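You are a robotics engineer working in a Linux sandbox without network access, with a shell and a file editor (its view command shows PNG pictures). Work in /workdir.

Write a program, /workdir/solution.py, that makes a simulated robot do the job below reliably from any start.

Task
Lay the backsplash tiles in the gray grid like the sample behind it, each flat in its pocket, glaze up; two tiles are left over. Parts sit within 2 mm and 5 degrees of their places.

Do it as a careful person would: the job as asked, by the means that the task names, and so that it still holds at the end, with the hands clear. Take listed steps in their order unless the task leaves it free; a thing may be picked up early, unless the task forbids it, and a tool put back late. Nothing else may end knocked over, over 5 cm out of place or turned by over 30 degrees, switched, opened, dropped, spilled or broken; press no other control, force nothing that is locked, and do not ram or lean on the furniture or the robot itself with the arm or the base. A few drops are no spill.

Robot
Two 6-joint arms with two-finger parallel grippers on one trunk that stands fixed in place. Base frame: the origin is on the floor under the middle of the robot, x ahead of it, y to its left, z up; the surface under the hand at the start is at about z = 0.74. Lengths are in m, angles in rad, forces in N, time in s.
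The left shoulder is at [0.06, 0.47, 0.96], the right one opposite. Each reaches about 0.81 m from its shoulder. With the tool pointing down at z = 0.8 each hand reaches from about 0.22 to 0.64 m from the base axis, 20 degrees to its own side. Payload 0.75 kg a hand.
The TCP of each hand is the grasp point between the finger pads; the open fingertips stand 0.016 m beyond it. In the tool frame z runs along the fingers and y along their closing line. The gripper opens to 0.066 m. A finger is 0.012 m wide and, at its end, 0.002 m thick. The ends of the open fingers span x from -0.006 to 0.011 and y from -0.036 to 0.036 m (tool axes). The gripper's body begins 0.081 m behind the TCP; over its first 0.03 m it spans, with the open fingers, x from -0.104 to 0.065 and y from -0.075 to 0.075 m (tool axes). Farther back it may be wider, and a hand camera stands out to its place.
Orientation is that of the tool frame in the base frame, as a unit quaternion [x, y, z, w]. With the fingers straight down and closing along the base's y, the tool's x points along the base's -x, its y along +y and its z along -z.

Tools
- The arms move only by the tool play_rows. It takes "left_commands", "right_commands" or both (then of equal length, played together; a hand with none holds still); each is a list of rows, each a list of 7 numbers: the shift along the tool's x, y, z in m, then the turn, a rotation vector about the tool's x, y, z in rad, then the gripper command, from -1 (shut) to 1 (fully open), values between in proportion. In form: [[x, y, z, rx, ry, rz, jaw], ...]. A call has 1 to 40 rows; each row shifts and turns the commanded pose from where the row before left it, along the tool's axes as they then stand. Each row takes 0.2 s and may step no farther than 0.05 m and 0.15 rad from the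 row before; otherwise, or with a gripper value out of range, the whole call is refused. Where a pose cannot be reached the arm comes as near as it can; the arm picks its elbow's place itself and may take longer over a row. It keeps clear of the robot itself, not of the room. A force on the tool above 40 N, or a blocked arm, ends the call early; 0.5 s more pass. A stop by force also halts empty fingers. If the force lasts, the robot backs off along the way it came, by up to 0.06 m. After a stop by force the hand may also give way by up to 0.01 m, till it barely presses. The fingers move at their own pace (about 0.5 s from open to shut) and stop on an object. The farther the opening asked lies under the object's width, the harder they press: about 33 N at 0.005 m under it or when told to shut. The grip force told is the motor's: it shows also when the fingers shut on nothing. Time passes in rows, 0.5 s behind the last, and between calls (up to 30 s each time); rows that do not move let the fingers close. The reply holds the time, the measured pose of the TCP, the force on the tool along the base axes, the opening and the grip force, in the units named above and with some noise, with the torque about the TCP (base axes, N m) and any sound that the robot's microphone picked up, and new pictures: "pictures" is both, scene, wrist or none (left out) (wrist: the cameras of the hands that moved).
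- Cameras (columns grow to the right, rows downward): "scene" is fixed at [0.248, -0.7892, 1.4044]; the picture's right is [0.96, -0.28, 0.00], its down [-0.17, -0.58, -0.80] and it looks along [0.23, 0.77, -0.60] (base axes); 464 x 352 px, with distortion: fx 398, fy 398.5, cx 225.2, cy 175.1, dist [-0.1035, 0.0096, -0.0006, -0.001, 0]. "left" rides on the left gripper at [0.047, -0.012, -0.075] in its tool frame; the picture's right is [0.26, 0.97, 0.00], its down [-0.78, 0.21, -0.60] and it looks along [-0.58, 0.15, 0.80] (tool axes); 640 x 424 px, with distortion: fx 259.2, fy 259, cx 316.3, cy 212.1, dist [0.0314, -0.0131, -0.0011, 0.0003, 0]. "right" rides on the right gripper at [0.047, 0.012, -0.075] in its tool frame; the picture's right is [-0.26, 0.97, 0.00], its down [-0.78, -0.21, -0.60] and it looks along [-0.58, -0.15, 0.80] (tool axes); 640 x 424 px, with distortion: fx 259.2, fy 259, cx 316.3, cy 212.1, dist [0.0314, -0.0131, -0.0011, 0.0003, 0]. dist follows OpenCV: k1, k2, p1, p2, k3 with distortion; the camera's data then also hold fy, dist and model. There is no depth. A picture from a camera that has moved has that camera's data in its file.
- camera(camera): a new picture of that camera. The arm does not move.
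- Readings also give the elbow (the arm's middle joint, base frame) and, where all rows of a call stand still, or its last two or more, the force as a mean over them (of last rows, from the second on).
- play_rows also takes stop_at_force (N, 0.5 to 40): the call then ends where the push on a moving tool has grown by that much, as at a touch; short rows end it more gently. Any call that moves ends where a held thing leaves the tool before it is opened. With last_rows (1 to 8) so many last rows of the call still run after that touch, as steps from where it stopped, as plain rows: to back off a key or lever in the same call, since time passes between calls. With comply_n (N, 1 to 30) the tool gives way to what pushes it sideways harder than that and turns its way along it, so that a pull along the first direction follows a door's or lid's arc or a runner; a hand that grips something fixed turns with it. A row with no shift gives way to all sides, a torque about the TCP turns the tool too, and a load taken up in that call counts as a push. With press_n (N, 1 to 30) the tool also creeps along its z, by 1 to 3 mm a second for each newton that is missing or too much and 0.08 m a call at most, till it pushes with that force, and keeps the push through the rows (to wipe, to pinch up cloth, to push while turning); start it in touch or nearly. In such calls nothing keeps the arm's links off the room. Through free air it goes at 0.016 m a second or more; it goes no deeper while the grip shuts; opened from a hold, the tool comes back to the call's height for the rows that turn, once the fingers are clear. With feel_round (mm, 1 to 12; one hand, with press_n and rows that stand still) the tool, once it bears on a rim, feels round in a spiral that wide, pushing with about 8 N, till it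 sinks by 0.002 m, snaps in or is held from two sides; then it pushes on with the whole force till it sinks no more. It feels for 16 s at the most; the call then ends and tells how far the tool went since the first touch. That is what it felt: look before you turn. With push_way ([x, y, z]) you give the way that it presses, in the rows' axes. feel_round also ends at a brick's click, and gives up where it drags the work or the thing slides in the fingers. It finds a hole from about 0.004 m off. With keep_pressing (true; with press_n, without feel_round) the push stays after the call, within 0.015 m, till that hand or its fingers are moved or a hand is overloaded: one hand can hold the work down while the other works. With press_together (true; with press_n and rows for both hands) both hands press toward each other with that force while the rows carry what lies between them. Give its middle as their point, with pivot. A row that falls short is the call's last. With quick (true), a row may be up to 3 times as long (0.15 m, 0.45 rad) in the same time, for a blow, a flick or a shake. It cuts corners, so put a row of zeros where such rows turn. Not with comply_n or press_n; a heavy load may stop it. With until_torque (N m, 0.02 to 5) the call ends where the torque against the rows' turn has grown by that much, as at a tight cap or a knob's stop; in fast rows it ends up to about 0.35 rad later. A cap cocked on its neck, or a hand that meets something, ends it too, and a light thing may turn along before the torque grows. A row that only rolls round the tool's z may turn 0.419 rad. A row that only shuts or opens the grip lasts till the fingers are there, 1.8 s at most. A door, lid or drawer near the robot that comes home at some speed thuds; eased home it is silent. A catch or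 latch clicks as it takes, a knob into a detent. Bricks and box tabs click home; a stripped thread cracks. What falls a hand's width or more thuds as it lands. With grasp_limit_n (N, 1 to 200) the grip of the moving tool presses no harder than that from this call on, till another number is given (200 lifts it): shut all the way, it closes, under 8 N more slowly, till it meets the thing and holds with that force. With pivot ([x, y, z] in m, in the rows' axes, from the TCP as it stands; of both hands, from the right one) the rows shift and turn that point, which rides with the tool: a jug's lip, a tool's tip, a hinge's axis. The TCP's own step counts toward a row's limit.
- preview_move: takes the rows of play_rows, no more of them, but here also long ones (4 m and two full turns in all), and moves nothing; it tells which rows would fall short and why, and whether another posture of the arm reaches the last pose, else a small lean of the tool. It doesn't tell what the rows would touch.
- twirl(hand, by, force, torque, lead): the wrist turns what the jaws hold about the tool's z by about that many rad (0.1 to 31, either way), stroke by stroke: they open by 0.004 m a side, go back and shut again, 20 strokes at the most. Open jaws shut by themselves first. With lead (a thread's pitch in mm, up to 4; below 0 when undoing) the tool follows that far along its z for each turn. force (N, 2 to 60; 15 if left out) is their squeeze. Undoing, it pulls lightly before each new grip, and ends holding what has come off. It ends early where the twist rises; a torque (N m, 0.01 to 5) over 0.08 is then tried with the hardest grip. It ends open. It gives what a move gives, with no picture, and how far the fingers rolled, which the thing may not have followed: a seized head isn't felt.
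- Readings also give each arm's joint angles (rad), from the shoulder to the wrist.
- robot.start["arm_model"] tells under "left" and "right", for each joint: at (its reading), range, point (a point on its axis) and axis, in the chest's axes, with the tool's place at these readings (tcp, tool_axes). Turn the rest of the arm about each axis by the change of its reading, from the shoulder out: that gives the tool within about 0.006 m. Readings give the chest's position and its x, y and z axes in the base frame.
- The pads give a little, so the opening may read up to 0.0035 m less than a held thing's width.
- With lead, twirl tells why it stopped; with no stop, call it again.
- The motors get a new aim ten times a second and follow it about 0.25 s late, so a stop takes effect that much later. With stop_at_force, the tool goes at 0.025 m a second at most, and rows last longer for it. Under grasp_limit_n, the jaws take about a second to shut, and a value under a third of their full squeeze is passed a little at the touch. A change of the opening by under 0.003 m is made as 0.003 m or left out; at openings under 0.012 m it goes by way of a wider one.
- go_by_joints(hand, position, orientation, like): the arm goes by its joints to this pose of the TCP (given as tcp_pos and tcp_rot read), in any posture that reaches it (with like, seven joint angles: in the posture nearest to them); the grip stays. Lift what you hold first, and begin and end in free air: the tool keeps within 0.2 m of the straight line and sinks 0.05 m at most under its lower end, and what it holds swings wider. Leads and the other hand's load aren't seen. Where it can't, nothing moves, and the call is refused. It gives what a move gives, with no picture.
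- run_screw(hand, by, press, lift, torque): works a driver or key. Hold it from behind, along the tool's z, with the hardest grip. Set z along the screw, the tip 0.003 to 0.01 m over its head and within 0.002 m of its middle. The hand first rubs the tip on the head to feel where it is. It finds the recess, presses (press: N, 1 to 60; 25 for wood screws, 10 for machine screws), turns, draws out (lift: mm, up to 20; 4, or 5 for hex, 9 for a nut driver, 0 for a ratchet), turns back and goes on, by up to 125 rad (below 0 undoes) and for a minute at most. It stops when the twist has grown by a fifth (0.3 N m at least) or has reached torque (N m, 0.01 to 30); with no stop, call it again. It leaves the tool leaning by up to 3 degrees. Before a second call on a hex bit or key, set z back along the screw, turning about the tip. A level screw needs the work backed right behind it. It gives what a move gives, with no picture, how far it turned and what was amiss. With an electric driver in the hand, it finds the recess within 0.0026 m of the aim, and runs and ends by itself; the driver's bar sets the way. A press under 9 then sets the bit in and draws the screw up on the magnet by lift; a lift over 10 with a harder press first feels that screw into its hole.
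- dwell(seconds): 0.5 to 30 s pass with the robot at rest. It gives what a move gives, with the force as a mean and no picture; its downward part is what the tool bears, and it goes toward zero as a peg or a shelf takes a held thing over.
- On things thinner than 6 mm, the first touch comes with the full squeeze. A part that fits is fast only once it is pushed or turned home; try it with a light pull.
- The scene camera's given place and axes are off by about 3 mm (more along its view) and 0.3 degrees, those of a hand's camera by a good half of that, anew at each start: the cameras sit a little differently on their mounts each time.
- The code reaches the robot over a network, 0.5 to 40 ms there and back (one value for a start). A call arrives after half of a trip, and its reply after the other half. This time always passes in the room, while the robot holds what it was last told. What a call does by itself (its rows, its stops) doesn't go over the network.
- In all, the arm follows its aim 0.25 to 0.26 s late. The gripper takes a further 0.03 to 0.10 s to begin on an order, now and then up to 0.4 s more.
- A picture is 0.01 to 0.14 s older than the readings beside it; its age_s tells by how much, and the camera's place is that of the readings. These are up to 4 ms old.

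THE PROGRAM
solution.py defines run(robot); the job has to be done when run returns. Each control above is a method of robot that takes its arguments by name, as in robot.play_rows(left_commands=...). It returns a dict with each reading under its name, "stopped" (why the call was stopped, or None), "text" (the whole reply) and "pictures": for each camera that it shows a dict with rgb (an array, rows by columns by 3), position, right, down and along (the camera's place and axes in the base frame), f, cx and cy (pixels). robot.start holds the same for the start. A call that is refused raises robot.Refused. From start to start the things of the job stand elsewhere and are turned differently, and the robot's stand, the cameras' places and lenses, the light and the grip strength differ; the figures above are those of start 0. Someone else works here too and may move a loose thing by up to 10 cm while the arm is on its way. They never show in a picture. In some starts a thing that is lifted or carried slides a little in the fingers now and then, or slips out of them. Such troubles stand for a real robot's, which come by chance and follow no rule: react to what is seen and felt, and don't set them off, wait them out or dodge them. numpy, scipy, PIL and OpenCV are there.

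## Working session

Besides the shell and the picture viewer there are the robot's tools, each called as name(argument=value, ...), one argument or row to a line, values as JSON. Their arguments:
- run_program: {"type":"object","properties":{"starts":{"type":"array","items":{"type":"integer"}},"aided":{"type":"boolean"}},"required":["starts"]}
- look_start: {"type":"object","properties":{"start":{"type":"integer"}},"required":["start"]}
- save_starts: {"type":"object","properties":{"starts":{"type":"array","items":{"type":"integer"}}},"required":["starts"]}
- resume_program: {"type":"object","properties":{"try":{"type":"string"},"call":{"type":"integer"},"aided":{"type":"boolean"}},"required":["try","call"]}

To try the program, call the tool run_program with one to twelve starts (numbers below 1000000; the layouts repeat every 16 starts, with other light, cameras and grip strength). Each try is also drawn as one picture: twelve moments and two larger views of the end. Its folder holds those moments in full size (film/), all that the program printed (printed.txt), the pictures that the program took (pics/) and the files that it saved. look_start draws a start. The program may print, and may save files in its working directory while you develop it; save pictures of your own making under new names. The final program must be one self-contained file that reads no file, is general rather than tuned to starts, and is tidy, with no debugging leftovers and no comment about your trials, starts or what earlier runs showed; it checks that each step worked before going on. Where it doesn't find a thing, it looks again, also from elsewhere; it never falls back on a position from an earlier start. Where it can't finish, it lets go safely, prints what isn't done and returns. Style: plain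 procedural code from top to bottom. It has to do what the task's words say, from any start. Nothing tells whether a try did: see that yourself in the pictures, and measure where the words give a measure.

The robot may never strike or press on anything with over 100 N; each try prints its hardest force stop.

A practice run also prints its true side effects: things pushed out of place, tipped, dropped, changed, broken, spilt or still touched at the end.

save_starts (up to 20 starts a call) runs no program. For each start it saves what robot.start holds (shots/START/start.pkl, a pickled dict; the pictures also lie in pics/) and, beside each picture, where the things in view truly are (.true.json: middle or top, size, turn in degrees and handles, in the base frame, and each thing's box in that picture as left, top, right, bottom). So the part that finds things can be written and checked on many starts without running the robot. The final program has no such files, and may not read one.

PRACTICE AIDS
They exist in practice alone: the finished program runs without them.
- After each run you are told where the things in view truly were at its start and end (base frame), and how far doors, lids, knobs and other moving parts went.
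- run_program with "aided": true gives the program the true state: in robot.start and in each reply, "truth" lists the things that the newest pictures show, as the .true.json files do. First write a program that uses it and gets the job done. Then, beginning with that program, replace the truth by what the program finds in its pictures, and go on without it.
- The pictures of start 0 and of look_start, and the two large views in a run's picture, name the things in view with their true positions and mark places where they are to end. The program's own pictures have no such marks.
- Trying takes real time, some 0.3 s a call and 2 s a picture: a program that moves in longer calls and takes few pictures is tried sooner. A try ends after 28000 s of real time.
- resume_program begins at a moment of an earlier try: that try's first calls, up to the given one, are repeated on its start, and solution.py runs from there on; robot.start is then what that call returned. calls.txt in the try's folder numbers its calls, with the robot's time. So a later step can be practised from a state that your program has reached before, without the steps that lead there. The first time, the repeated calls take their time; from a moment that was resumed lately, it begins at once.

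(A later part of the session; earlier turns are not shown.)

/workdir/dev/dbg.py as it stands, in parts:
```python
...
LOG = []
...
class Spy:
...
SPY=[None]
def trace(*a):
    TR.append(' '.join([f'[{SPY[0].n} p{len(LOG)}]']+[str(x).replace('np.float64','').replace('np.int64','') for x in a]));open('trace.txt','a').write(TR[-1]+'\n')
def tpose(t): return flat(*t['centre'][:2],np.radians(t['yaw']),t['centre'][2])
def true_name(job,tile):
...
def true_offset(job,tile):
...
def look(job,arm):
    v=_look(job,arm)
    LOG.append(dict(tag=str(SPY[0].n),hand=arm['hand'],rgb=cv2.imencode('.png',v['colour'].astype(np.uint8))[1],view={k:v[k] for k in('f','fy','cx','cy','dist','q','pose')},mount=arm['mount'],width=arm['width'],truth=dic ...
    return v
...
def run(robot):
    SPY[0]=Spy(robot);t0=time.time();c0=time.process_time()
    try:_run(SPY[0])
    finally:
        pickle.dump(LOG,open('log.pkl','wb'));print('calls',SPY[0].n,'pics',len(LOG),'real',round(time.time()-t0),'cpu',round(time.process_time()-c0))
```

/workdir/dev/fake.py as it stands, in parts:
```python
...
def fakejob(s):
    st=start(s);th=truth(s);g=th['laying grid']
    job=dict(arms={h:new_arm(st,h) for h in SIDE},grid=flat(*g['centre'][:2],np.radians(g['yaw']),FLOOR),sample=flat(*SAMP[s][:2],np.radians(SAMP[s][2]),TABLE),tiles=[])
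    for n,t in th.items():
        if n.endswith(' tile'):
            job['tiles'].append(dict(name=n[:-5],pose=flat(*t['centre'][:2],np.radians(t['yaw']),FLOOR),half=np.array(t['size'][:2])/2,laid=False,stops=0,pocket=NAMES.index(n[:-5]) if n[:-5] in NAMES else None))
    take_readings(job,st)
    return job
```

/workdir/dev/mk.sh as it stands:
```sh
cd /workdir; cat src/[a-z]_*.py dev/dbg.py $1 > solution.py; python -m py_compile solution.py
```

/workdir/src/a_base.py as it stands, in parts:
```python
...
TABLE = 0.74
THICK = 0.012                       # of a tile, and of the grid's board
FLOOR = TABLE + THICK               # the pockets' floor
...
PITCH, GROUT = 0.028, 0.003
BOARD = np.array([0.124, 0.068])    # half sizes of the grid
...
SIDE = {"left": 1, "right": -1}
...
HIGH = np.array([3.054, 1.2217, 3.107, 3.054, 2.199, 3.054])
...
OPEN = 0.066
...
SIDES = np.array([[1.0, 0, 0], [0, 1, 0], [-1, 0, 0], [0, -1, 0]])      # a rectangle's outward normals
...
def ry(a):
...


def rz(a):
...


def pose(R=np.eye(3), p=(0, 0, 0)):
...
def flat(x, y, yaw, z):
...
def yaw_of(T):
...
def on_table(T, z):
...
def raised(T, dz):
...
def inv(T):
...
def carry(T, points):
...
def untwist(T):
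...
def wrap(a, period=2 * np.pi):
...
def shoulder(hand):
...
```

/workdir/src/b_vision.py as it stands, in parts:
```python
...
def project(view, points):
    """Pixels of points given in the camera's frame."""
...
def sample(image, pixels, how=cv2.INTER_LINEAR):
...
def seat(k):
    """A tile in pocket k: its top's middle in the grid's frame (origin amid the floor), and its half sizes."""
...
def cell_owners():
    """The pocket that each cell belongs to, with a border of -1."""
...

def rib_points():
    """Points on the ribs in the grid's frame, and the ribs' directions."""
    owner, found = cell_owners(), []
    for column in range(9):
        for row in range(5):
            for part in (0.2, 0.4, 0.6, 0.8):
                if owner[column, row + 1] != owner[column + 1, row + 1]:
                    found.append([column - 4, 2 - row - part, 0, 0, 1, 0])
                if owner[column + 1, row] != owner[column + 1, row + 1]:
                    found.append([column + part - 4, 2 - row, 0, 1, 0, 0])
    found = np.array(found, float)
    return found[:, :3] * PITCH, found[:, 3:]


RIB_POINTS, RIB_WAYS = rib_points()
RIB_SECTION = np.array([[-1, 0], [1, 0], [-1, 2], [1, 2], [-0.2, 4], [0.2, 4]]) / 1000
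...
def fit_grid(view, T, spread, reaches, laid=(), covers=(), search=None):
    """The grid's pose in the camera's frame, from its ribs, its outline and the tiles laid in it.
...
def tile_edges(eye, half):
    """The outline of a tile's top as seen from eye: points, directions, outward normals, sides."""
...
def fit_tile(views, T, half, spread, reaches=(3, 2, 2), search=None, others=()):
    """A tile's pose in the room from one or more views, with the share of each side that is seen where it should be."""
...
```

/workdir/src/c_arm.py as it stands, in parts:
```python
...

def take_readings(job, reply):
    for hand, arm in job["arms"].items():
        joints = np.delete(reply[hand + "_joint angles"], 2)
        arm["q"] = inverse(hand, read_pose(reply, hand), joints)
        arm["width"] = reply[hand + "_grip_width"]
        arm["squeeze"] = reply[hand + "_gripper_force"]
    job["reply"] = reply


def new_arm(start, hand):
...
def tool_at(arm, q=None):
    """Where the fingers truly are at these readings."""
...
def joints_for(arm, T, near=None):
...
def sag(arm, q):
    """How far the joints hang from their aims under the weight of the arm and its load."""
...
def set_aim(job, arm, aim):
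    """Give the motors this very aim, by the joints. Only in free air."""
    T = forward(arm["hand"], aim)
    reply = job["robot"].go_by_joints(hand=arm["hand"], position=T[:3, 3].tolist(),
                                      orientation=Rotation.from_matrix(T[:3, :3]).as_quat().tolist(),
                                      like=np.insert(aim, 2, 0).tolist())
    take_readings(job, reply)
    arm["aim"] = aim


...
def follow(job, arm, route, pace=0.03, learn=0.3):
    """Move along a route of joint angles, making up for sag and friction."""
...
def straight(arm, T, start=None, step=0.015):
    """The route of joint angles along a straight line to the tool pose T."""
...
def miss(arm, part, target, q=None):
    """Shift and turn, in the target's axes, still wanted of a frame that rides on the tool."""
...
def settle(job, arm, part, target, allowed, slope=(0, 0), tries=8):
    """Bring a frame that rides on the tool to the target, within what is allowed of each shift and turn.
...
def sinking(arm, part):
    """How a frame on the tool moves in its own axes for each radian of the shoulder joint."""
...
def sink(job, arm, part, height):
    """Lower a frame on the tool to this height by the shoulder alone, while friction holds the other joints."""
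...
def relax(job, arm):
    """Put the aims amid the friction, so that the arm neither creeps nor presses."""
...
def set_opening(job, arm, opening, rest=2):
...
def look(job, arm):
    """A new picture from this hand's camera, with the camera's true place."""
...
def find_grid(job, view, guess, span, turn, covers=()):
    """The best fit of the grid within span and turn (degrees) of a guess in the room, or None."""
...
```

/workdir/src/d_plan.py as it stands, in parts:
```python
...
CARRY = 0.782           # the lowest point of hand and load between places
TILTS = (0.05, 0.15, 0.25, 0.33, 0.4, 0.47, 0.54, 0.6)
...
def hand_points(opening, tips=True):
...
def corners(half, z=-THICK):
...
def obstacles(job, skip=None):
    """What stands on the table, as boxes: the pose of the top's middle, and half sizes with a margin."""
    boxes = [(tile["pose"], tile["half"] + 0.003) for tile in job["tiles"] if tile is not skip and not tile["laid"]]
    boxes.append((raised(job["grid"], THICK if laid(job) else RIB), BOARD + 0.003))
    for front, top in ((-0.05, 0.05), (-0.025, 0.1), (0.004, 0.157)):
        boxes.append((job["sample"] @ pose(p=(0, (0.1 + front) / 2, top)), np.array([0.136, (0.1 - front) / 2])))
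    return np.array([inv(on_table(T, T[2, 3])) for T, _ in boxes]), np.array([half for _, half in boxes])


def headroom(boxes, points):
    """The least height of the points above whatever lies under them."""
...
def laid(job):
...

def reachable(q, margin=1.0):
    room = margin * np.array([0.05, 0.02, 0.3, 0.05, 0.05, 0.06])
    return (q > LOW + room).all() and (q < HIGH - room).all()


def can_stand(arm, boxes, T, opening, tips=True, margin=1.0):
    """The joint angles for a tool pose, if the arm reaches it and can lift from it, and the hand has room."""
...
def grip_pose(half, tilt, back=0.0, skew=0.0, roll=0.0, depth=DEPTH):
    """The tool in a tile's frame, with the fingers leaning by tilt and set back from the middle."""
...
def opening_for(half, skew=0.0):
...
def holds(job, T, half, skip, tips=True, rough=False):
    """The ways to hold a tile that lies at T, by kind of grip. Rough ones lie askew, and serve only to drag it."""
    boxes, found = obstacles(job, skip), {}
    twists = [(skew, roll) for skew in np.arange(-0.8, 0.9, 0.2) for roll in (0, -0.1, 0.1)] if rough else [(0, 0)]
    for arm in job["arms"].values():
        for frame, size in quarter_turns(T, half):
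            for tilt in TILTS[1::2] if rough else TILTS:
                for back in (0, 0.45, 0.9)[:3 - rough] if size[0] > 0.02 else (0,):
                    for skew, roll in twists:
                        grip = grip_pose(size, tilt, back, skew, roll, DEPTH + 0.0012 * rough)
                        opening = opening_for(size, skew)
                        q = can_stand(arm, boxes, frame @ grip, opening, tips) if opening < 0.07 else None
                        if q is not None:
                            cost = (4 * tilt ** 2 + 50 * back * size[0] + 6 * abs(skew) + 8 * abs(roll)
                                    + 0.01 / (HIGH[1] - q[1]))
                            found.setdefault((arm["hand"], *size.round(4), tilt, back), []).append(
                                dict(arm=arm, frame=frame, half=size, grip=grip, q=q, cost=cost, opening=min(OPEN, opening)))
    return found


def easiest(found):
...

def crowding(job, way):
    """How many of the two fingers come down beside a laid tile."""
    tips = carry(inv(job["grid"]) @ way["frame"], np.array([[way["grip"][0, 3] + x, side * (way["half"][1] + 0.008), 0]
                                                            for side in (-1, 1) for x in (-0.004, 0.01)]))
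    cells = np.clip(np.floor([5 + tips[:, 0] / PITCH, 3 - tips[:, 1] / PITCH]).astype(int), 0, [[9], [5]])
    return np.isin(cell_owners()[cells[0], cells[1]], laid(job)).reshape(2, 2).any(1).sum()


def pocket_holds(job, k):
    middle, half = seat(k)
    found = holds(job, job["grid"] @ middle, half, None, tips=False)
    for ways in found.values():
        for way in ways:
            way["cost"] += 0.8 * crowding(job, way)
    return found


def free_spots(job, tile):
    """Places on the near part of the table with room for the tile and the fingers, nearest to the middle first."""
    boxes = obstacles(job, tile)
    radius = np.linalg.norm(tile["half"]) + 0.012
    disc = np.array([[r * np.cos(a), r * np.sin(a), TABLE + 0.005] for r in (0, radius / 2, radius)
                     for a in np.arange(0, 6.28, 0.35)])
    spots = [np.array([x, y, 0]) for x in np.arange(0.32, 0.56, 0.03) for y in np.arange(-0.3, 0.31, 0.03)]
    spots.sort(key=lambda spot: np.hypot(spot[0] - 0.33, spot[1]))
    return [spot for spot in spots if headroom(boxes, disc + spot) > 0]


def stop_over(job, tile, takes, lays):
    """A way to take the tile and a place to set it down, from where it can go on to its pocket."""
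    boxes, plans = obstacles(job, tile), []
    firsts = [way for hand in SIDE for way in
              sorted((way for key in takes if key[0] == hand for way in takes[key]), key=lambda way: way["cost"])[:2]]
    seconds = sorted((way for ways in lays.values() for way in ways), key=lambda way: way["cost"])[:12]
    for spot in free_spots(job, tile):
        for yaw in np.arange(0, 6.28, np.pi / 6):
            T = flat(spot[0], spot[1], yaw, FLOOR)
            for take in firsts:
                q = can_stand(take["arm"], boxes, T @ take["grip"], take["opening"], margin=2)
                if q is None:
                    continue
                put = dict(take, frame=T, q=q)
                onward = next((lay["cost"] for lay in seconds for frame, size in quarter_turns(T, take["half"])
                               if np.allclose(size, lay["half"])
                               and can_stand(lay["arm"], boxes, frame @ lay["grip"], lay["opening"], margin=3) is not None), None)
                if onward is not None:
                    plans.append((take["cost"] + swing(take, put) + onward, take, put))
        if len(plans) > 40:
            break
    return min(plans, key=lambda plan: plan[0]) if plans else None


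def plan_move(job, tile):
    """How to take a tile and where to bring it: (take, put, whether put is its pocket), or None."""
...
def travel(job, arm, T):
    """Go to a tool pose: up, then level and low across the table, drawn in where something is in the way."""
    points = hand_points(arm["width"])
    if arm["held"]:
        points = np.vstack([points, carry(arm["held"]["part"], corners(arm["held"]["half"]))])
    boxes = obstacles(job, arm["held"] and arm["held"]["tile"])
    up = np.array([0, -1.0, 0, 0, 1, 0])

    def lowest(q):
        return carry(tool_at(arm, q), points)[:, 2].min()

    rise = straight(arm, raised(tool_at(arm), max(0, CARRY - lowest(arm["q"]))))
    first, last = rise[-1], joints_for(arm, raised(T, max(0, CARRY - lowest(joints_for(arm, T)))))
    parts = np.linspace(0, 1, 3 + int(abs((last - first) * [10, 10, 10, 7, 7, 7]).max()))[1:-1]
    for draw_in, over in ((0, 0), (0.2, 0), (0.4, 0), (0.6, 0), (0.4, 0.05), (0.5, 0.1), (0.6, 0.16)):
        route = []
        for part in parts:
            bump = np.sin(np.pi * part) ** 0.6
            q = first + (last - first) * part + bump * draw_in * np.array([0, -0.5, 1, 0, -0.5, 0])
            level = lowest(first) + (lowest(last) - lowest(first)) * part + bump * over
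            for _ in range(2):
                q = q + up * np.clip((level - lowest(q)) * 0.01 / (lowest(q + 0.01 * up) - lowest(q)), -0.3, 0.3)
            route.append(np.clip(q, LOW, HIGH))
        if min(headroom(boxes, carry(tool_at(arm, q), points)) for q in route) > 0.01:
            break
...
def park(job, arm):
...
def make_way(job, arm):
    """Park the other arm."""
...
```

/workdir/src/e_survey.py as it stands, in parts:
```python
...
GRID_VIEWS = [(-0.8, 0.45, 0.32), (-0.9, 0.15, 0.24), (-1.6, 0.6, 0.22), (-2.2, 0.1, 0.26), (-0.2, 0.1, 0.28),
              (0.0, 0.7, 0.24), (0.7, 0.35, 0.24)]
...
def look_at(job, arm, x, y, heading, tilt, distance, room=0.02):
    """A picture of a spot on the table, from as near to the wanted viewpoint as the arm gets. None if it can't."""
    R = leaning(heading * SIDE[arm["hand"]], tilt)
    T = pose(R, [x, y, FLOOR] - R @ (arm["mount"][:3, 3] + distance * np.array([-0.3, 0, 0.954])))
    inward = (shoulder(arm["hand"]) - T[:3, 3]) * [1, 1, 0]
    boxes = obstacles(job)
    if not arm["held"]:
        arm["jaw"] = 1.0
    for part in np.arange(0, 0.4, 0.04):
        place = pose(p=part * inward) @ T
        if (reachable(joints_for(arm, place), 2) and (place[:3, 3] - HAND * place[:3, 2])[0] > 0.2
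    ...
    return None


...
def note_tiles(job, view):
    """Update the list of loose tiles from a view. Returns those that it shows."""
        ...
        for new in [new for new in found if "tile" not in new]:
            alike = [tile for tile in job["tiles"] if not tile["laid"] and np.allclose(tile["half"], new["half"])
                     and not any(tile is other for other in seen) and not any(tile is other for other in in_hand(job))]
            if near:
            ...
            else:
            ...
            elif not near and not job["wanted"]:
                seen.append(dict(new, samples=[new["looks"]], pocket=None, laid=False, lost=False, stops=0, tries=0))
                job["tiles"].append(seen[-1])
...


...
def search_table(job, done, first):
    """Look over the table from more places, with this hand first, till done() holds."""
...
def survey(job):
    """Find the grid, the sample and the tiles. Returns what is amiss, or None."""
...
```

```bash
cd /workdir && python - <<'EOF'
p='src/b_vision.py';s=open(p).read()
s=s.replace('''def rib_points():
    """Points on the ribs in the grid's frame, and the ribs' directions."""''','''def rib_points(parts):
    """Points on the ribs in the grid's frame, at these parts of each cell's side, and the ribs' directions."""''')
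s=s.replace("for part in (0.2, 0.4, 0.6, 0.8):","for part in parts:").replace("= rib_points()","= rib_points((0.2, 0.4, 0.6, 0.8))")
open(p,'w').write(s)

p='src/d_plan.py';s=open(p).read()
s=s.replace('''def reachable(q''','''def in_hand(job):
    return [arm["held"]["tile"] for arm in job["arms"].values() if arm["held"]]


def over_laid(job, points):
    """Which of these points in the room lie over the cells of laid tiles."""
    local = carry(inv(job["grid"]), points) / PITCH
    cells = np.clip(np.floor([5 + local[:, 0], 3 - local[:, 1]]).astype(int), 0, [[9], [5]])
    return np.isin(cell_owners()[cells[0], cells[1]], laid(job))


def reachable(q''')
old=s[s.index('def crowding(job, way):'):s.index('def pocket_holds')]
s=s.replace(old,'''def crowding(job, way):
    """How many of the two fingers come down beside a laid tile."""
    tips = np.array([[way["grip"][0, 3] + x, side * (way["half"][1] + 0.008), 0] for side in (-1, 1) for x in (-0.004, 0.01)])
    return over_laid(job, carry(way["frame"], tips)).reshape(2, 2).any(1).sum()


''')
s=s.replace('''cost = (4 * tilt ** 2 + 50 * back * size[0] + 6 * abs(skew) + 8 * abs(roll)
                                    + 0.01 / (HIGH[1] - q[1]))''','''cost = (np.interp(tilt, [0, 0.4, 0.47, 0.6], [0.6, 0, 0.1, 0.9]) + 50 * back * size[0]
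                                    + 6 * abs(skew) + 8 * abs(roll) + 0.01 / (HIGH[1] - q[1]))''')
s=s.replace('''for tile in job["tiles"] if tile is not skip and not tile["laid"]]''','''for tile in job["tiles"]
             if not tile["laid"] and not any(tile is other for other in [skip, *in_hand(job)])]''')
s=s.replace('''boxes = obstacles(job, arm["held"] and arm["held"]["tile"])''','''boxes = obstacles(job)''')
open(p,'w').write(s)

p='src/c_arm.py';s=open(p).read()
s=s.replace('''    reply = job["robot"].go_by_joints(hand=arm["hand"], position=T[:3, 3].tolist(),
                                      orientation=Rotation.from_matrix(T[:3, :3]).as_quat().tolist(),
                                      like=np.insert(aim, 2, 0).tolist())
    take_readings(job, reply)
    arm["aim"] = aim
''','''    try:
        take_readings(job, job["robot"].go_by_joints(hand=arm["hand"], position=T[:3, 3].tolist(),
                                                     orientation=Rotation.from_matrix(T[:3, :3]).as_quat().tolist(),
                                                     like=np.insert(aim, 2, 0).tolist()))
        arm["aim"] = aim
    except job["robot"].Refused as refusal:
        print("The", arm["hand"], "arm could not go by its joints:", refusal)
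        arm["aim"] = arm["q"]
''')
s=s.replace('''        take_readings(job, reply)
        if reply["stopped"]:''','''        take_readings(job, reply)
        trace_call(arm, part)  #dbg
        if reply["stopped"]:''')
open(p,'w').write(s)

p='dev/dbg.py';s=open(p).read()
s=s.replace("def tpose(t)","""CALLS=[]
def trace_call(arm,part):
    import sys as _s
    r=SPY[0].last
    CALLS.append(dict(n=SPY[0].n,hand=arm['hand'],fn=[_s._getframe(i).f_code.co_name for i in (2,3)],rows=len(part),aim=arm['aim'].copy(),q=arm['q'].copy(),sag=sag(arm,arm['q']),jaw=arm['jaw'],width=arm['width'],tool=tool_at(arm),force=r[arm['hand']+'_wrist_force'],lag={k:v.copy() for k,v in arm['lag'].items()},stopped=r['stopped'],clock=r['clock']))
def tpose(t)""")
s=s.replace("s.n+=1;","s.n+=1;s.last=r;").replace("pickle.dump(LOG,open('log.pkl','wb'));","pickle.dump(LOG,open('log.pkl','wb'));pickle.dump(CALLS,open('calls.pkl','wb'));")
s=s.replace("held=arm['held'] and dict(part=arm['held']['part'],","fn=__import__('sys')._getframe(1).f_code.co_name,held=arm['held'] and dict(part=arm['held']['part'],grasp=arm['held']['grasp'],")
s=s.replace("SPY[0]=Spy(robot);","SPY[0]=Spy(robot);LOG.clear();CALLS.clear();")
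open(p,'w').write(s)
EOF
cat > src/f_work.py <<'EOF'


# ---------------------------------------------------------------- taking a tile
def nearest_frame(T, half, wanted):
    """The frame of a tile at T that is turned most like the wanted one."""
    period = np.pi / 2 if np.isclose(half[0], half[1]) else np.pi
    return T @ pose(rz(period * np.round(wrap(yaw_of(wanted) - yaw_of(T)) / period)))


def well_seen(fit):
    return fit["share"] > 0.6 and fit["sides"][::2].max() > 0.3 and fit["sides"][1::2].max() > 0.2


def vantage(job, way, skip):
    """A tool pose above a grip, from where the camera sees the tile well and from another side than at the grip."""
    arm, frame, boxes = way["arm"], way["frame"], obstacles(job, skip)
    outline = carry(frame, tile_edges(np.ones(3), way["half"] + 0.004)[0])

    def slant(T):
        eye = (T @ arm["mount"])[:3, 3] - frame[:3, 3]
        return eye[:2] / eye[2]

    def worth(T):
        q = joints_for(arm, T)
        sight = sample(arm["lens"]["free"], project(arm["lens"], carry(inv(T @ arm["mount"]), outline))) > 5
        fine = reachable(q) and abs(q - way["q"]).max() < 1 and headroom(boxes, carry(T, hand_points(OPEN))) > 0.01
        return 5 * fine + 2 * min(sight.mean(), 0.8) + min(0.45, np.linalg.norm(slant(T) - slant(raised(frame, 0.012) @ way["grip"])))

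    return max((pose(p=frame[:3, :2] @ [ahead, aside] + [0, 0, 0.04]) @ frame @ way["grip"]
                for ahead in (0, -0.025, 0.03, 0.055) for aside in (0, -0.045, 0.045)), key=worth)


def sight_tile(job, tile, way):
    """Look at a loose tile from two places, ending right above the grip. Returns its frame, or None."""
    arm, half = way["arm"], way["half"]
    arm["jaw"] = 1.0
    if not (make_way(job, arm) and travel(job, arm, vantage(job, way, tile))):
        return None
    was, first = tile["pose"], look(job, arm)
    seen = any(tile is other for other in note_tiles(job, first))
    frame = nearest_frame(tile["pose"] @ inv(was) @ way["frame"], half, way["frame"])
    fit = fit_tile([first], frame, half, [0.005, 0.005, 0.002, 0.005, 0.005, 0.05], search=8 if seen else 24)
    trace("first", seen, round(fit["share"], 2), fit["sides"], untwist(inv(way["frame"]) @ fit["pose"]) * 1000)  #dbg
    moved = untwist(inv(way["frame"]) @ fit["pose"])
    tile["lost"] = not seen and not well_seen(fit)
    if not well_seen(fit) or np.linalg.norm(moved[:2]) > 0.015 or abs(moved[5]) > 0.15:
        return None
    if not follow(job, arm, straight(arm, raised(on_table(fit["pose"], way["frame"][2, 3]), 0.014) @ way["grip"])):
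        return None
    fit = fit_tile([first, look(job, arm)], fit["pose"], half, [0.002, 0.002, 0.003, 0.005, 0.005, 0.02], search=12)
    trace("second", round(fit["share"], 2), fit["sides"], untwist(inv(way["frame"]) @ fit["pose"]) * 1000)  #dbg
    return on_table(fit["pose"], fit["pose"][2, 3]) if well_seen(fit) else None


def take(job, tile, way):
    """Close the fingers on a loose tile. Returns whether they hold it."""
    arm, part, frame = way["arm"], inv(way["grip"]), sight_tile(job, tile, way)
    if frame is None:
        return False
    set_opening(job, arm, way["opening"], rest=0)
    if not (follow(job, arm, straight(arm, raised(frame, 0.003) @ way["grip"]))
            and settle(job, arm, part, raised(frame, 0.0015), np.array([0.0015, 0.001, 0.0015, 0.015, 0.03, 0.02]))
            and sink(job, arm, part, frame[2, 3])):
        return False
    trace("down", miss(arm, inv(way["grip"]), frame) * 1000)  #dbg
    relax(job, arm)
    set_opening(job, arm, 0, rest=4)
    trace("shut", arm["width"], arm["squeeze"], miss(arm, inv(way["grip"]), frame) * 1000)  #dbg
    grasp = squared(inv(tool_at(arm)) @ frame)
    arm["held"] = dict(tile=tile, half=way["half"], grasp=grasp, part=grasp)
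    arm["load"] = 2200 * THICK * 4 * way["half"].prod()
    return gripped(arm)


def squared(part):
    """A held tile's frame in the tool's as the pads leave it: amid the fingers and square to them."""
    turn = np.arctan2(part[2, 0], part[0, 0])
    return pose(ry(-turn) @ np.diag([1.0, -1, -1]), part[:3, 3] * [1, 0, 1])


def gripped(arm):
    return abs(arm["width"] + 0.0012 - 2 * arm["held"]["half"][1]) < 0.003


def let_go(job, arm, opening):
    """Open the fingers, and note the tile as lying right under where it was held."""
    held = arm["held"]
    upright = pose(rz(np.pi / 2 * (held["half"][0] < held["half"][1])))
    held["tile"].update(pose=on_table(tool_at(arm) @ held["part"] @ upright, FLOOR), weight=0)
    relax(job, arm)
    arm["held"], arm["load"] = None, 0.0
    set_opening(job, arm, opening, rest=3)


def see_held(arm, view):
    """Measure anew how the tile sits in the fingers: first as it was taken, then as if it had slid."""
    held, tool = arm["held"], tool_at(arm, view["q"])
    for x, z, pitch, search in ((0.0015, 0.0008, 0.01, 8), (0.005, 0.003, 0.15, 36)):
        fit = fit_tile([view], tool @ held["grasp"], held["half"], [x, 0.0003, z, 0.005, pitch, 0.005], search=search)
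        trace("held", round(fit["share"], 2), fit["sides"], untwist(inv(tool @ held["grasp"]) @ fit["pose"]) * 1000)  #dbg
        if fit["share"] > 0.7 and fit["sides"][::2].max() > 0.5:
            held["part"] = inv(tool) @ fit["pose"]
            if search > 8:
                held["grasp"] = squared(held["part"])
            return True
    return False


def set_down(job, arm, frame):
    """Put the held tile on the table at this place. Returns whether it lies there."""
    held = arm["held"]
    if not (travel(job, arm, raised(frame, CARRY - TABLE) @ inv(held["part"])) and gripped(arm)):
        return False
    see_held(arm, look(job, arm))
    follow(job, arm, straight(arm, raised(frame, 0.006) @ inv(held["part"])))
    sink(job, arm, held["part"], FLOOR)
    trace("set down", miss(arm, held["part"], frame) * 1000)  #dbg
    if miss(arm, held["part"], frame)[2] < -0.007 or not gripped(arm):
        return False
    let_go(job, arm, opening_for(held["half"]))
    held["tile"]["stops"] += 1
    return True


def empty_hand(job, arm):
    """After a step has failed: put down what the hand still holds, or note that it has lost it."""
    held = arm["held"]
    if not held:
        return
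    places = [flat(x, y, yaw, FLOOR) for x, y, _ in free_spots(job, held["tile"]) for yaw in np.arange(0, 6.28, np.pi / 6)]
    boxes, tried = obstacles(job), []
    for frame in places:
        if not gripped(arm) or len(tried) > 3:
            break
        q = can_stand(arm, boxes, frame @ inv(held["part"]), OPEN, tips=False, margin=2)
        if q is not None and all(np.linalg.norm(frame[:2, 3] - spot) > 0.08 for spot in tried):
            tried.append(frame[:2, 3])
            if set_down(job, arm, frame):
                return
    let_go(job, arm, OPEN)
    held["tile"]["lost"] = True


def drag(job, tile):
    """Draw a tile that no straight grip reaches toward the arm, in a skew grip and barely lifted."""
    way = easiest(holds(job, tile["pose"], tile["half"], tile, rough=True))
    trace("drag", way and (way["arm"]["hand"], way["cost"]))  #dbg
    if way is None:
        return
    arm, boxes = way["arm"], obstacles(job, tile)
    inward = (shoulder(arm["hand"]) - tile["pose"][:3, 3]) * [1, 1, 0]
    shifts = [rz(turn) @ inward * length / np.linalg.norm(inward) for length in (0.07, 0.04) for turn in (0, 0.4, -0.4, 0.8, -0.8)]
    ring = tile["pose"][:3, 3] + disc(np.linalg.norm(tile["half"])) - [0, 0, 0.005]
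    shift = next((shift for shift in shifts if headroom(boxes, ring + shift) > 0), shifts[5])
    take(job, tile, way)
    if arm["held"]:
        end = pose(p=shift) @ tool_at(arm)
        route = straight(arm, raised(tool_at(arm), 0.004))
        route += straight(arm, raised(end, 0.004), route[-1], 0.008)
        follow(job, arm, route + straight(arm, end, route[-1]), 0.012)
        trace("dragged", arm["width"], shift)  #dbg
        let_go(job, arm, OPEN)
        tile["lost"] = True


# ---------------------------------------------------------------- laying a tile
def see_grid(job, view, covers=(), guess=None, without=None):
    """Measure the grid anew in a near view: about the guess, about its last place, then farther round.

    Returns its pose, or None."""
    eye = inv(view["pose"])
    covers = [(eye @ T, half) for T, half in covers]
    filled = [k for k in laid(job) if k != without]
    for start, shift, turn, search in [(guess, 0.0015, 0.004, 12), (job["grid"], 0.004, 0.012, 26), (None, 0.002, 0.006, 14)]:
        if search == 14:
            found = find_grid(job, view, job["grid"], 0.13, 48, covers)
            trace("grid searched", found and (found["count"], round(found["share"], 2)))  #dbg
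            start = found and on_table(view["pose"] @ found["pose"], FLOOR)
        if start is None:
            continue
        fit = fit_grid(view, eye @ start, [shift, shift, shift * 0.6, 0.003, 0.003, turn], (2, 1.5, 1.5), filled, covers, search)
        trace("grid", search, fit["count"], round(fit["share"], 2), untwist(inv(start) @ view["pose"] @ fit["pose"]) * 1000)  #dbg
        if fit["count"] >= 40 and fit["share"] > 0.66:
            job["grid"] = on_table(view["pose"] @ fit["pose"], FLOOR)
            return view["pose"] @ fit["pose"]
    return None


def seek_grid(job, arm):
    """Look for the grid from farther off."""
    for spec in GRID_VIEWS:
        view = look_at(job, arm, *job["grid"][:2, 3], *spec)
        if view is not None:
            covers = [(inv(arm["mount"]) @ arm["held"]["part"], arm["held"]["half"])] if arm["held"] else []
            fit = find_grid(job, view, job["grid"], 0.16, 180, covers)
            if fit:
                job["grid"] = on_table(view["pose"] @ fit["pose"], FLOOR)
                return True
    return False


def sight_pocket(job, arm, guess=None):
    """Look at the held tile and at the grid under it. Returns the grid's pose, or None."""
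    view = look(job, arm)
    if not (gripped(arm) and see_held(arm, view)):
        return None
    return see_grid(job, view, [(tool_at(arm, view["q"]) @ arm["held"]["part"], arm["held"]["half"])], guess)


def hover(job, arm, in_grid):
    """Carry the held tile till it is seen to hang over its pocket. Returns the grid's pose, or None."""
    for _ in range(3):
        tool = job["grid"] @ in_grid @ inv(arm["held"]["part"])
        if can_stand(arm, obstacles(job), tool, 2 * arm["held"]["half"][1], tips=False, margin=0.3) is None:
            return None
        if not travel(job, arm, raised(tool, 0.022)):
            return None
        grid = sight_pocket(job, arm)
        if grid is None and not (gripped(arm) and seek_grid(job, arm)):
            return None
        if grid is not None and np.linalg.norm(miss(arm, arm["held"]["part"], grid @ in_grid)[:2]) < 0.012:
            return grid
    return None


def lay(job, tile, way):
    """Line the held tile up with its pocket by sight, lower it between the ribs and let go."""
    arm, crowded = way["arm"], crowding(job, way)
    in_grid, under = inv(job["grid"]) @ way["frame"], pose(p=(0, 0, -THICK))
    allowed = np.array([0.00035, 0.00035, 0.0012, 0.015, 0.02, 0.0004 / way["half"].max()])
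    grid = hover(job, arm, in_grid)
    for attempt in range(4):
        if grid is None:
            return False
        part, target = arm["held"]["part"] @ under, grid @ in_grid @ under
        way_down = sinking(arm, part)
        slope = way_down[:2] / way_down[2]
        above = pose(p=(*(0.003 * slope + cheat(job, tile)), 0.0065))
        if attempt == 0:
            follow(job, arm, straight(arm, raised(target, 0.016) @ inv(part)))
            settle(job, arm, part, raised(target, 0.016), np.array([0.001, 0.001, 0.002, 0.03, 0.03, 0.02]), tries=4)
        follow(job, arm, straight(arm, target @ above @ inv(part)), learn=0)
        settle(job, arm, part, target @ above, 2.5 * allowed, slope, 3)
        grid = sight_pocket(job, arm, grid)
        if grid is None:
            return False
        part, target = arm["held"]["part"] @ under, grid @ in_grid @ under
        if not settle(job, arm, part, target @ above, allowed, slope, 10) and attempt < 3:
            continue
        landed = sink(job, arm, part, target[2, 3] + 0.002)
        trace("landed" if landed else "blocked", miss(arm, part, target) * 1000, true_offset(job, tile))  #dbg
        if landed or attempt >= 2 or cheat(job, tile).any():
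            break
    let_go(job, arm, 2 * way["half"][1] + (0.0016 if crowded else 0.005))
    trace("released", crowded, arm["width"], miss(arm, part, target) * 1000, true_offset(job, tile))  #dbg
    tile["laid"] = True
    follow(job, arm, straight(arm, raised(tool_at(arm), 0.012)), learn=0)
    return True


def see_seat(job, tile, way):
    """How a tile lies in its pocket, from two views: its pose in the pocket's frame, or None."""
    arm, (middle, half), views = way["arm"], seat(tile["pocket"]), []
    arm["jaw"] = 1.0
    for place in (raised(way["frame"], 0.024) @ way["grip"], vantage(job, way, None)):
        if not (make_way(job, arm) and travel(job, arm, place)):
            return None
        view = look(job, arm)
        grid = see_grid(job, view, [(job["grid"] @ middle, half + 0.002)], without=tile["pocket"])
        if grid is None:
            return None
        views.append(dict(view, pose=inv(grid @ middle) @ view["pose"]))
    others = [(inv(middle) @ seat(k)[0], seat(k)[1] - 0.002) for k in laid(job) if k != tile["pocket"]]
    home = fit_tile(views, np.eye(4), half, [0.0005, 0.0005, 0.0003, 0.003, 0.003, 0.01], (2, 2, 1.5), others=others)
    free = fit_tile(views, pose(p=(0, 0, 0.001)), half, [0.002, 0.002, 0.0015, 0.08, 0.08, 0.03], search=12, others=others)
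    for fit in (home, free):  #dbg
        trace("seat", round(fit["share"], 2), fit["sides"], untwist(fit["pose"]) * 1000, carry(fit["pose"], corners(half, 0))[:, 2] * 1000, true_offset(job, tile))  #dbg
    fit = home if home["share"] > free["share"] - 0.06 or carry(free["pose"], corners(half, 0))[:, 2].max() < 0.002 else free
    return fit["pose"] if well_seen(fit) else None


def wipe(job, tile, side, along):
    """Brush with shut fingers, just above the laid tiles, against one side of a tile that rests on a rib."""
    middle, half = seat(tile["pocket"])
    out = SIDES[side]
    point = out * (abs(out[:2]) @ half) + along * np.cross(out, [0, 0, 1.0]) * (abs(out[1::-1]) @ half)
    edge = middle @ pose(rz(side * np.pi / 2), point)
    boxes, ways = obstacles(job), []
    for arm in job["arms"].values():
        for turn in np.arange(0, 6.28, np.pi / 4):
            for tilt in TILTS:
                grip = pose(rz(turn)) @ grip_pose(half, tilt, depth=-0.0012)
                ends = [job["grid"] @ edge @ pose(p=(x, 0, 0)) @ grip for x in (0.014, -0.005)]
                q = [can_stand(arm, boxes, T, 0, tips=False, margin=0.5) for T in ends]
                if q[0] is not None and q[1] is not None:
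                    ways.append((abs(np.cos(turn)) + tilt + 0.2 * abs(q[0] - arm["q"]).max(), arm, grip))
    if not ways:
        return
    _, arm, grip = min(ways, key=lambda way: way[0])
    start, end = edge @ pose(p=(0.014, 0, 0)), edge @ pose(p=(-0.005, 0, 0))
    set_opening(job, arm, 0, rest=0)
    if not (make_way(job, arm) and travel(job, arm, raised(job["grid"] @ start, 0.02) @ grip)):
        return
    grid = see_grid(job, look(job, arm), [(job["grid"] @ middle, half + 0.002)], without=tile["pocket"])
    if grid is None or np.linalg.norm(miss(arm, inv(grip), grid @ start)[:2]) > 0.012:
        return
    follow(job, arm, straight(arm, raised(grid @ start, 0.003) @ grip))
    sink(job, arm, inv(grip), (grid @ start)[2, 3])
    trace("wipe from", miss(arm, inv(grip), grid @ start) * 1000)  #dbg
    follow(job, arm, straight(arm, grid @ end @ grip, step=0.004), 0.004, learn=0)
    trace("wipe to", miss(arm, inv(grip), grid @ end) * 1000)  #dbg


def make_good(job, tile, way):
    """See that a laid tile lies flat in its pocket, and brush it in if it doesn't. Returns whether it does."""
    in_grid, half, done = inv(job["grid"]) @ way["frame"], seat(tile["pocket"])[1], np.zeros((4, 2))
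    for _ in range(7):
        lie = see_seat(job, tile, dict(way, frame=job["grid"] @ in_grid))
        if lie is None:
            return False
        if carry(lie, corners(half, 0))[:, 2].max() < 0.002:
            return True
        # The side, and its end, that stands highest and farthest out over a rib.
        ends = np.array([[out * (abs(out[:2]) @ half) + along * np.cross(out, [0, 0, 1.0]) * (abs(out[1::-1]) @ half)
                          for along in (-1, 1)] for out in SIDES]) - [0, 0, THICK]
        off = carry(lie, ends) - ends
        score = (off * SIDES[:, None]).sum(2) + 0.3 * off[..., 2] - 0.0008 * done
        side, end = np.unravel_index(score.argmax(), score.shape)
        trace("wipe", side, end, (score * 1000).ravel())  #dbg
        done[side] += 1
        wipe(job, tile, side, (2 * end - 1) * min(0.6, abs(score[side, 0] - score[side, 1]) / 0.003))
    return False


# ---------------------------------------------------------------- drawing the grid within reach
def hardest_pocket(job, shift):
    """The cost of the best grip at the worst empty pocket, were the grid shifted so."""
    moved = dict(job, grid=pose(p=shift) @ job["grid"])
    ways = [easiest(holds(moved, moved["grid"] @ seat(k)[0], seat(k)[1], None, tips=False))
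            for k in range(len(POCKETS)) if k not in laid(job)]
    return max(way["cost"] if way else 9 for way in ways)


def wanted_shift(job):
    """The least shift of the grid, over free table, that brings its empty pockets within reach. None if none helps."""
    boxes = [part[:-4] for part in obstacles(job)]
    outline = carry(job["grid"], tile_edges(np.ones(3), BOARD + 0.008)[0]) - [0, 0, 0.005]
    best = hardest_pocket(job, np.zeros(3)) - 0.3, None
    for length in (0.02, 0.032, 0.042, 0.07, 0.1):
        if best[0] < (1.7 if length < 0.05 else 8):
            break
        for bearing in np.radians([180, 158, 202, 135, 225]):
            shift = length * np.array([np.cos(bearing), np.sin(bearing), 0])
            cost = hardest_pocket(job, shift) + 0.6 * (headroom(boxes, outline + shift) < 0)
            best = (cost, shift) if cost < best[0] else best
    return best[1]


def pull_grid(job, shift):
    """Pinch a rib between empty pockets and slide the grid by this shift."""
    boxes, ways, toward = obstacles(job), [], shift / np.linalg.norm(shift)
    around = np.array([[x, y, 0] for x in (-0.016, 0.014) for y in (-0.013, 0.013)])
    for point, along in zip(*rib_points([0.5])):
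        for turn in (0, np.pi):
            rib = pose(rz(np.arctan2(along[1], along[0]) + turn), point)
            lever = job["grid"][:3, :3] @ point
            if over_laid(job, carry(job["grid"] @ rib, around)).any():
                continue
            for arm in job["arms"].values():
                for tilt in TILTS[:6]:
                    grip = grip_pose(np.zeros(2), tilt, depth=0)
                    if all(can_stand(arm, boxes, pose(p=part * shift) @ job["grid"] @ rib @ grip, 0.016, False, 2) is not None for part in (0, 1)):
                        ways.append((3 * abs(np.cross(lever, toward)[2]) - lever @ toward + 0.05 * tilt, arm, rib, grip))
    if not ways:
        return
    _, arm, rib, grip = min(ways, key=lambda way: way[0])
    set_opening(job, arm, 0.016, rest=0)
    if not (make_way(job, arm) and travel(job, arm, raised(job["grid"] @ rib, 0.03) @ grip)):
        return
    grid = see_grid(job, look(job, arm))
    if grid is None or np.linalg.norm(miss(arm, inv(grip), grid @ rib)[:2]) > 0.012:
        seek_grid(job, arm)
        return
    follow(job, arm, straight(arm, raised(grid @ rib, 0.006) @ grip))
    settle(job, arm, inv(grip), raised(grid @ rib, 0.005), np.array([0.002, 0.001, 0.002, 0.03, 0.03, 0.03]))
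    sink(job, arm, inv(grip), (grid @ rib)[2, 3] - 0.0005)
    relax(job, arm)
    set_opening(job, arm, 0, rest=4)
    trace("pinched", arm["width"], miss(arm, inv(grip), grid @ rib) * 1000, shift)  #dbg
    follow(job, arm, straight(arm, pose(p=shift) @ tool_at(arm), step=0.006), 0.006, learn=0)
    trace("pulled", arm["width"], miss(arm, inv(grip), pose(p=shift) @ grid @ rib) * 1000)  #dbg
    relax(job, arm)
    set_opening(job, arm, 0.012, rest=4)
    job["grid"] = pose(p=shift) @ job["grid"]
    seek_grid(job, arm)
    trace("now", untwist(inv(pose(p=shift) @ grid) @ job["grid"]) * 1000)  #dbg
EOF
cat > src/g_run.py <<'EOF'


# ---------------------------------------------------------------- the job
def find_again(job, tile):
    """Look for a tile that is not where it was: round that place first, then all over the table."""
    x, y = tile["pose"][:2, 3]
    hand = "left" if y > 0 else "right"
    for heading, tilt, distance in ((-0.6, 0.5, 0.22), (0.3, 0.6, 0.28), (-1.4, 0.6, 0.28)):
        view = look_at(job, job["arms"][hand], x, y, heading, tilt, distance)
        if view is not None:
            note_tiles(job, view)
        if not tile["lost"]:
            return True
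    return search_table(job, lambda: not tile["lost"], hand)


def advance(job, tile):
    """Do the next step that brings this tile toward its pocket."""
    if tile["lost"] and not find_again(job, tile):
        return
    if not pocket_holds(job, tile["pocket"]):
        shift = wanted_shift(job)
        if shift is not None:
            pull_grid(job, shift)
        return
    plan = plan_move(job, tile)
    trace("=====", true_name(job, tile), plan and (plan[0]["arm"]["hand"], plan[0]["half"], round(plan[0]["cost"], 1), round(plan[1]["cost"], 1), plan[2]))  #dbg
    if plan is None:
        if tile["waits"]:
            drag(job, tile)
        tile["waits"] = True
        return
    first, second, direct = plan
    if take(job, tile, first):
        in_grid = inv(job["grid"]) @ second["frame"]
        if not direct:
            set_down(job, first["arm"], second["frame"])
        elif lay(job, tile, second):
            good = make_good(job, tile, dict(second, frame=job["grid"] @ in_grid))
            trace("good", good, true_offset(job, tile))  #dbg
    empty_hand(job, first["arm"])


def urgency(tile):
    """Inner pockets come first, while the fingers have room round them."""
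    column, row, width, height = POCKETS[tile["pocket"]]
    return tile["waits"], tile["tries"] // 4, (column == 0) + (row == 0) + (column + width == 8) + (row + height == 4), width * height


def run(robot):
    job = dict(robot=robot, arms={hand: new_arm(robot.start, hand) for hand in SIDE}, sightings=[], places=[], views=[],
               grid=flat(0.48, 0, 0, FLOOR), sample=flat(0.68, -0.05, -np.pi / 2, TABLE), glazes={}, tiles=[], wanted=[])
    take_readings(job, robot.start)
    print(survey(job), len(job["tiles"]), len(job["wanted"]))
    shift = wanted_shift(job)
    if shift is not None:
        pull_grid(job, shift)
    while True:
        left = [tile for tile in job["wanted"] if not tile["laid"] and tile["tries"] < 6]
        if not left:
            break
        tile = min(left, key=urgency)
        tile["tries"] += 1
        advance(job, tile)
    for arm in job["arms"].values():
        park(job, arm)
EOF
python - <<'EOF'
p='/workdir/src/e_survey.py';s=open(p).read()
s=s.replace("lost=False, stops=0, tries=0))","lost=False, waits=False,\n                                 stops=0, tries=0))")
open(p,'w').write(s)
p='/workdir/src/d_plan.py';s=open(p).read()
old=s[s.index('def free_spots(job, tile):'):s.index('def stop_over')]
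s=s.replace(old,'''def disc(radius):
    return np.array([[r * np.cos(a), r * np.sin(a), 0] for r in (0, radius / 2, radius) for a in np.arange(0, 6.28, 0.35)])


def free_spots(job, tile):
    """Places on the near part of the table with room for the tile and the fingers, nearest to the middle first."""
    boxes, room = obstacles(job, tile), disc(np.linalg.norm(tile["half"]) + 0.012)
    spots = [np.array([x, y, TABLE + 0.005]) for x in np.arange(0.32, 0.56, 0.03) for y in np.arange(-0.3, 0.31, 0.03)]
    spots.sort(key=lambda spot: np.hypot(spot[0] - 0.33, spot[1]))
    return [spot for spot in spots if headroom(boxes, room + spot) > 0]


''')
open(p,'w').write(s)
p='/workdir/dev/dbg.py';s=open(p).read()
s+='''CHEAT={}
def cheat(job,tile): return np.array(CHEAT.get(tile['pocket'],(0,0)))/1000
'''
open(p,'w').write(s)
EOF
cd dev; sed -i "s/laid=False,stops=0,/laid=False,lost=False,waits=False,tries=0,stops=0,/" fake.py; cat > t5.py <<'EOF'
from fake import *
for s in range(16):
    t0=time.time();job=fakejob(s)
    c=hardest_pocket(job,np.zeros(3));sh=wanted_shift(job)
    if sh is not None:job['grid']=pose(p=sh)@job['grid']
    r=[]
    for t in job['tiles']:
        if t['pocket'] is None:continue
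        p=plan_move(job,t)
        r.append(f"{t['pocket']}:"+('NONE' if p is None else f"{p[0]['arm']['hand'][0]}{p[0]['cost']:.1f}/{p[1]['cost']:.1f}{'' if p[2] else 's'}"))
    print(s,round(c,1),sh,sh is not None and round(hardest_pocket(job,np.zeros(3)),1),*r,round(time.time()-t0),flush=True)
EOF
python t5.py
```

```text
0 3.0 [-0.0141  0.0141  0.    ] 0.8 0:r0.0/0.0s 1:l0.0/0.0s 2:r0.1/0.0 3:r0.1/0.0 4:l0.0/0.0s 5:r0.9/1.1 6:r0.1/0.1 7:l0.0/0.0s 8:l0.0/0.0s 9:NONE 10:r0.0/0.0 11:l0.0/0.0s 5
1 0.2 None False 0:r0.0/0.0s 1:l0.0/0.1 2:l0.1/0.3 3:r0.0/0.1 4:l0.0/0.0s 5:r0.0/0.0s 6:r1.5/1.7 7:l0.0/0.0 8:l0.0/0.1 9:NONE 10:r0.0/0.0 11:l0.2/0.3 2
2 0.1 None False 0:r0.0/0.0 1:l0.0/0.1 2:l0.5/0.8 3:r0.0/0.1 4:l0.0/0.0s 5:r0.0/0.0 6:r0.0/0.0 7:l0.9/1.1 8:r0.1/0.0 9:r0.1/0.1 10:r0.0/0.0 11:l0.0/0.0s 3
3 0.0 None False 0:r0.0/0.0 1:l0.0/0.0s 2:r0.4/0.0 3:r0.0/0.0 4:r1.2/0.9 5:r0.0/0.0 6:r0.1/0.0 7:l0.9/1.2 8:l0.0/0.0s 9:r0.0/0.0 10:r0.0/0.0 11:l0.0/0.0s 3
4 9 [-0.0389 -0.0157  0.    ] 1.3 0:r1.0/1.3 1:l0.0/0.0s 2:r0.0/0.0 3:r0.0/0.0 4:l1.2/1.2s 5:r0.0/0.1 6:r0.1/0.0 7:l0.0/0.0s 8:r1.1/0.9 9:r0.4/0.1 10:r0.0/0.0 11:l0.0/0.0s 9
5 0.0 None False 0:r0.0/0.0 1:l0.0/0.0 2:l0.0/0.0 3:r0.1/0.1 4:l0.0/0.1 5:r0.0/0.0 6:r0.0/0.0 7:l0.0/0.0 8:l0.0/0.0 9:r0.1/0.1 10:r0.0/0.0 11:l0.0/0.0s 8
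6 0.1 None False 0:r0.0/0.1 1:l1.5/1.7 2:r1.1/0.9 3:r0.0/0.0 4:l0.0/0.0s 5:r0.0/0.1 6:r0.0/0.0 7:l0.3/0.2 8:l0.0/0.0s 9:r0.1/0.0 10:r0.0/0.0 11:l0.0/0.0s 3
7 2.4 [-0.0185  0.0075  0.    ] 0.3 0:r0.0/0.0s 1:l0.1/0.3 2:l0.0/0.0s 3:r0.0/0.1 4:l0.0/0.0s 5:r0.0/0.0s 6:r0.9/1.2 7:l0.2/0.3 8:l1.0/1.1 9:r0.0/0.1 10:r0.0/0.0 11:l0.0/0.0s 5
8 0.7 None False 0:r0.0/0.0s 1:l0.1/0.3 2:l0.0/0.0s 3:r0.5/0.7 4:l0.0/0.0s 5:r0.0/0.3 6:r0.0/0.0 7:l0.9/1.3 8:l0.0/0.0s 9:NONE 10:r0.0/0.0 11:l0.0/0.0s 3
9 0.1 None False 0:r0.0/0.1 1:l1.5/1.7 2:r1.7/1.5 3:r0.0/0.0 4:l0.0/0.0s 5:r0.0/0.0 6:r0.0/0.0 7:l0.3/0.3 8:l0.0/0.0s 9:r0.0/0.0 10:r0.0/0.0 11:l0.0/0.0s 3
10 9 [-0.0389  0.0157  0.    ] 1.2 0:r0.1/0.0 1:l0.0/0.0 2:l0.0/0.1 3:r0.0/0.0s 4:l0.0/0.0s 5:r0.0/0.0 6:r0.0/0.0 7:l0.0/0.2 8:l0.0/0.0s 9:NONE 10:r0.0/0.1 11:l0.0/0.0s 11
11 0.1 None False 0:r0.1/0.2 1:l0.0/0.1 2:l0.1/0.2 3:r0.0/0.0 4:l1.1/1.6 5:r0.1/0.2 6:r0.0/0.0 7:l0.0/0.0 8:l0.0/0.1 9:NONE 10:r0.0/0.0 11:l0.1/0.2 3
12 0.2 None False 0:r0.0/0.0s 1:l0.1/0.2 2:l0.0/0.0s 3:r0.0/0.0 4:l0.2/0.2s 5:r0.0/0.0s 6:r0.1/0.2 7:l0.0/0.1 8:l0.5/0.7 9:NONE 10:r0.0/0.0 11:l0.0/0.0s 3
13 0.0 None False 0:r0.0/0.0s 1:l0.0/0.0 2:l0.0/0.0 3:r0.1/0.0 4:l0.0/0.0 5:r0.0/0.0s 6:r0.1/0.3 7:l0.0/0.0 8:l0.0/0.0 9:r0.0/0.0 10:r0.0/0.0 11:l0.0/0.0 3
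14 9 [-0.0297 -0.0297  0.    ] 0.8 0:r1.2/1.2s 1:l0.0/0.0s 2:l0.0/0.0s 3:r0.0/0.1 4:l0.1/0.1s 5:r0.0/0.0s 6:r0.2/0.2 7:l0.0/0.0s 8:l0.0/0.0s 9:NONE 10:r0.0/0.0 11:l0.0/0.0s 8
15 0.9 None False 0:l0.1/0.2 1:l0.5/0.9 2:r0.6/0.8 3:r0.0/0.1 4:l0.0/0.0s 5:r0.0/0.0s 6:r1.5/1.8 7:l0.1/0.2 8:l0.0/0.0s 9:r0.0/0.0 10:r0.0/0.0 11:l0.0/0.0s 4
```

```bash
cd /workdir; echo 'CHEAT={8:(2.3,0),2:(0,-2.3),3:(2,2),4:(-2.3,0),11:(0,2.3)}' > dev/x.py; sh dev/mk.sh dev/x.py
```

```text
(no output)
```

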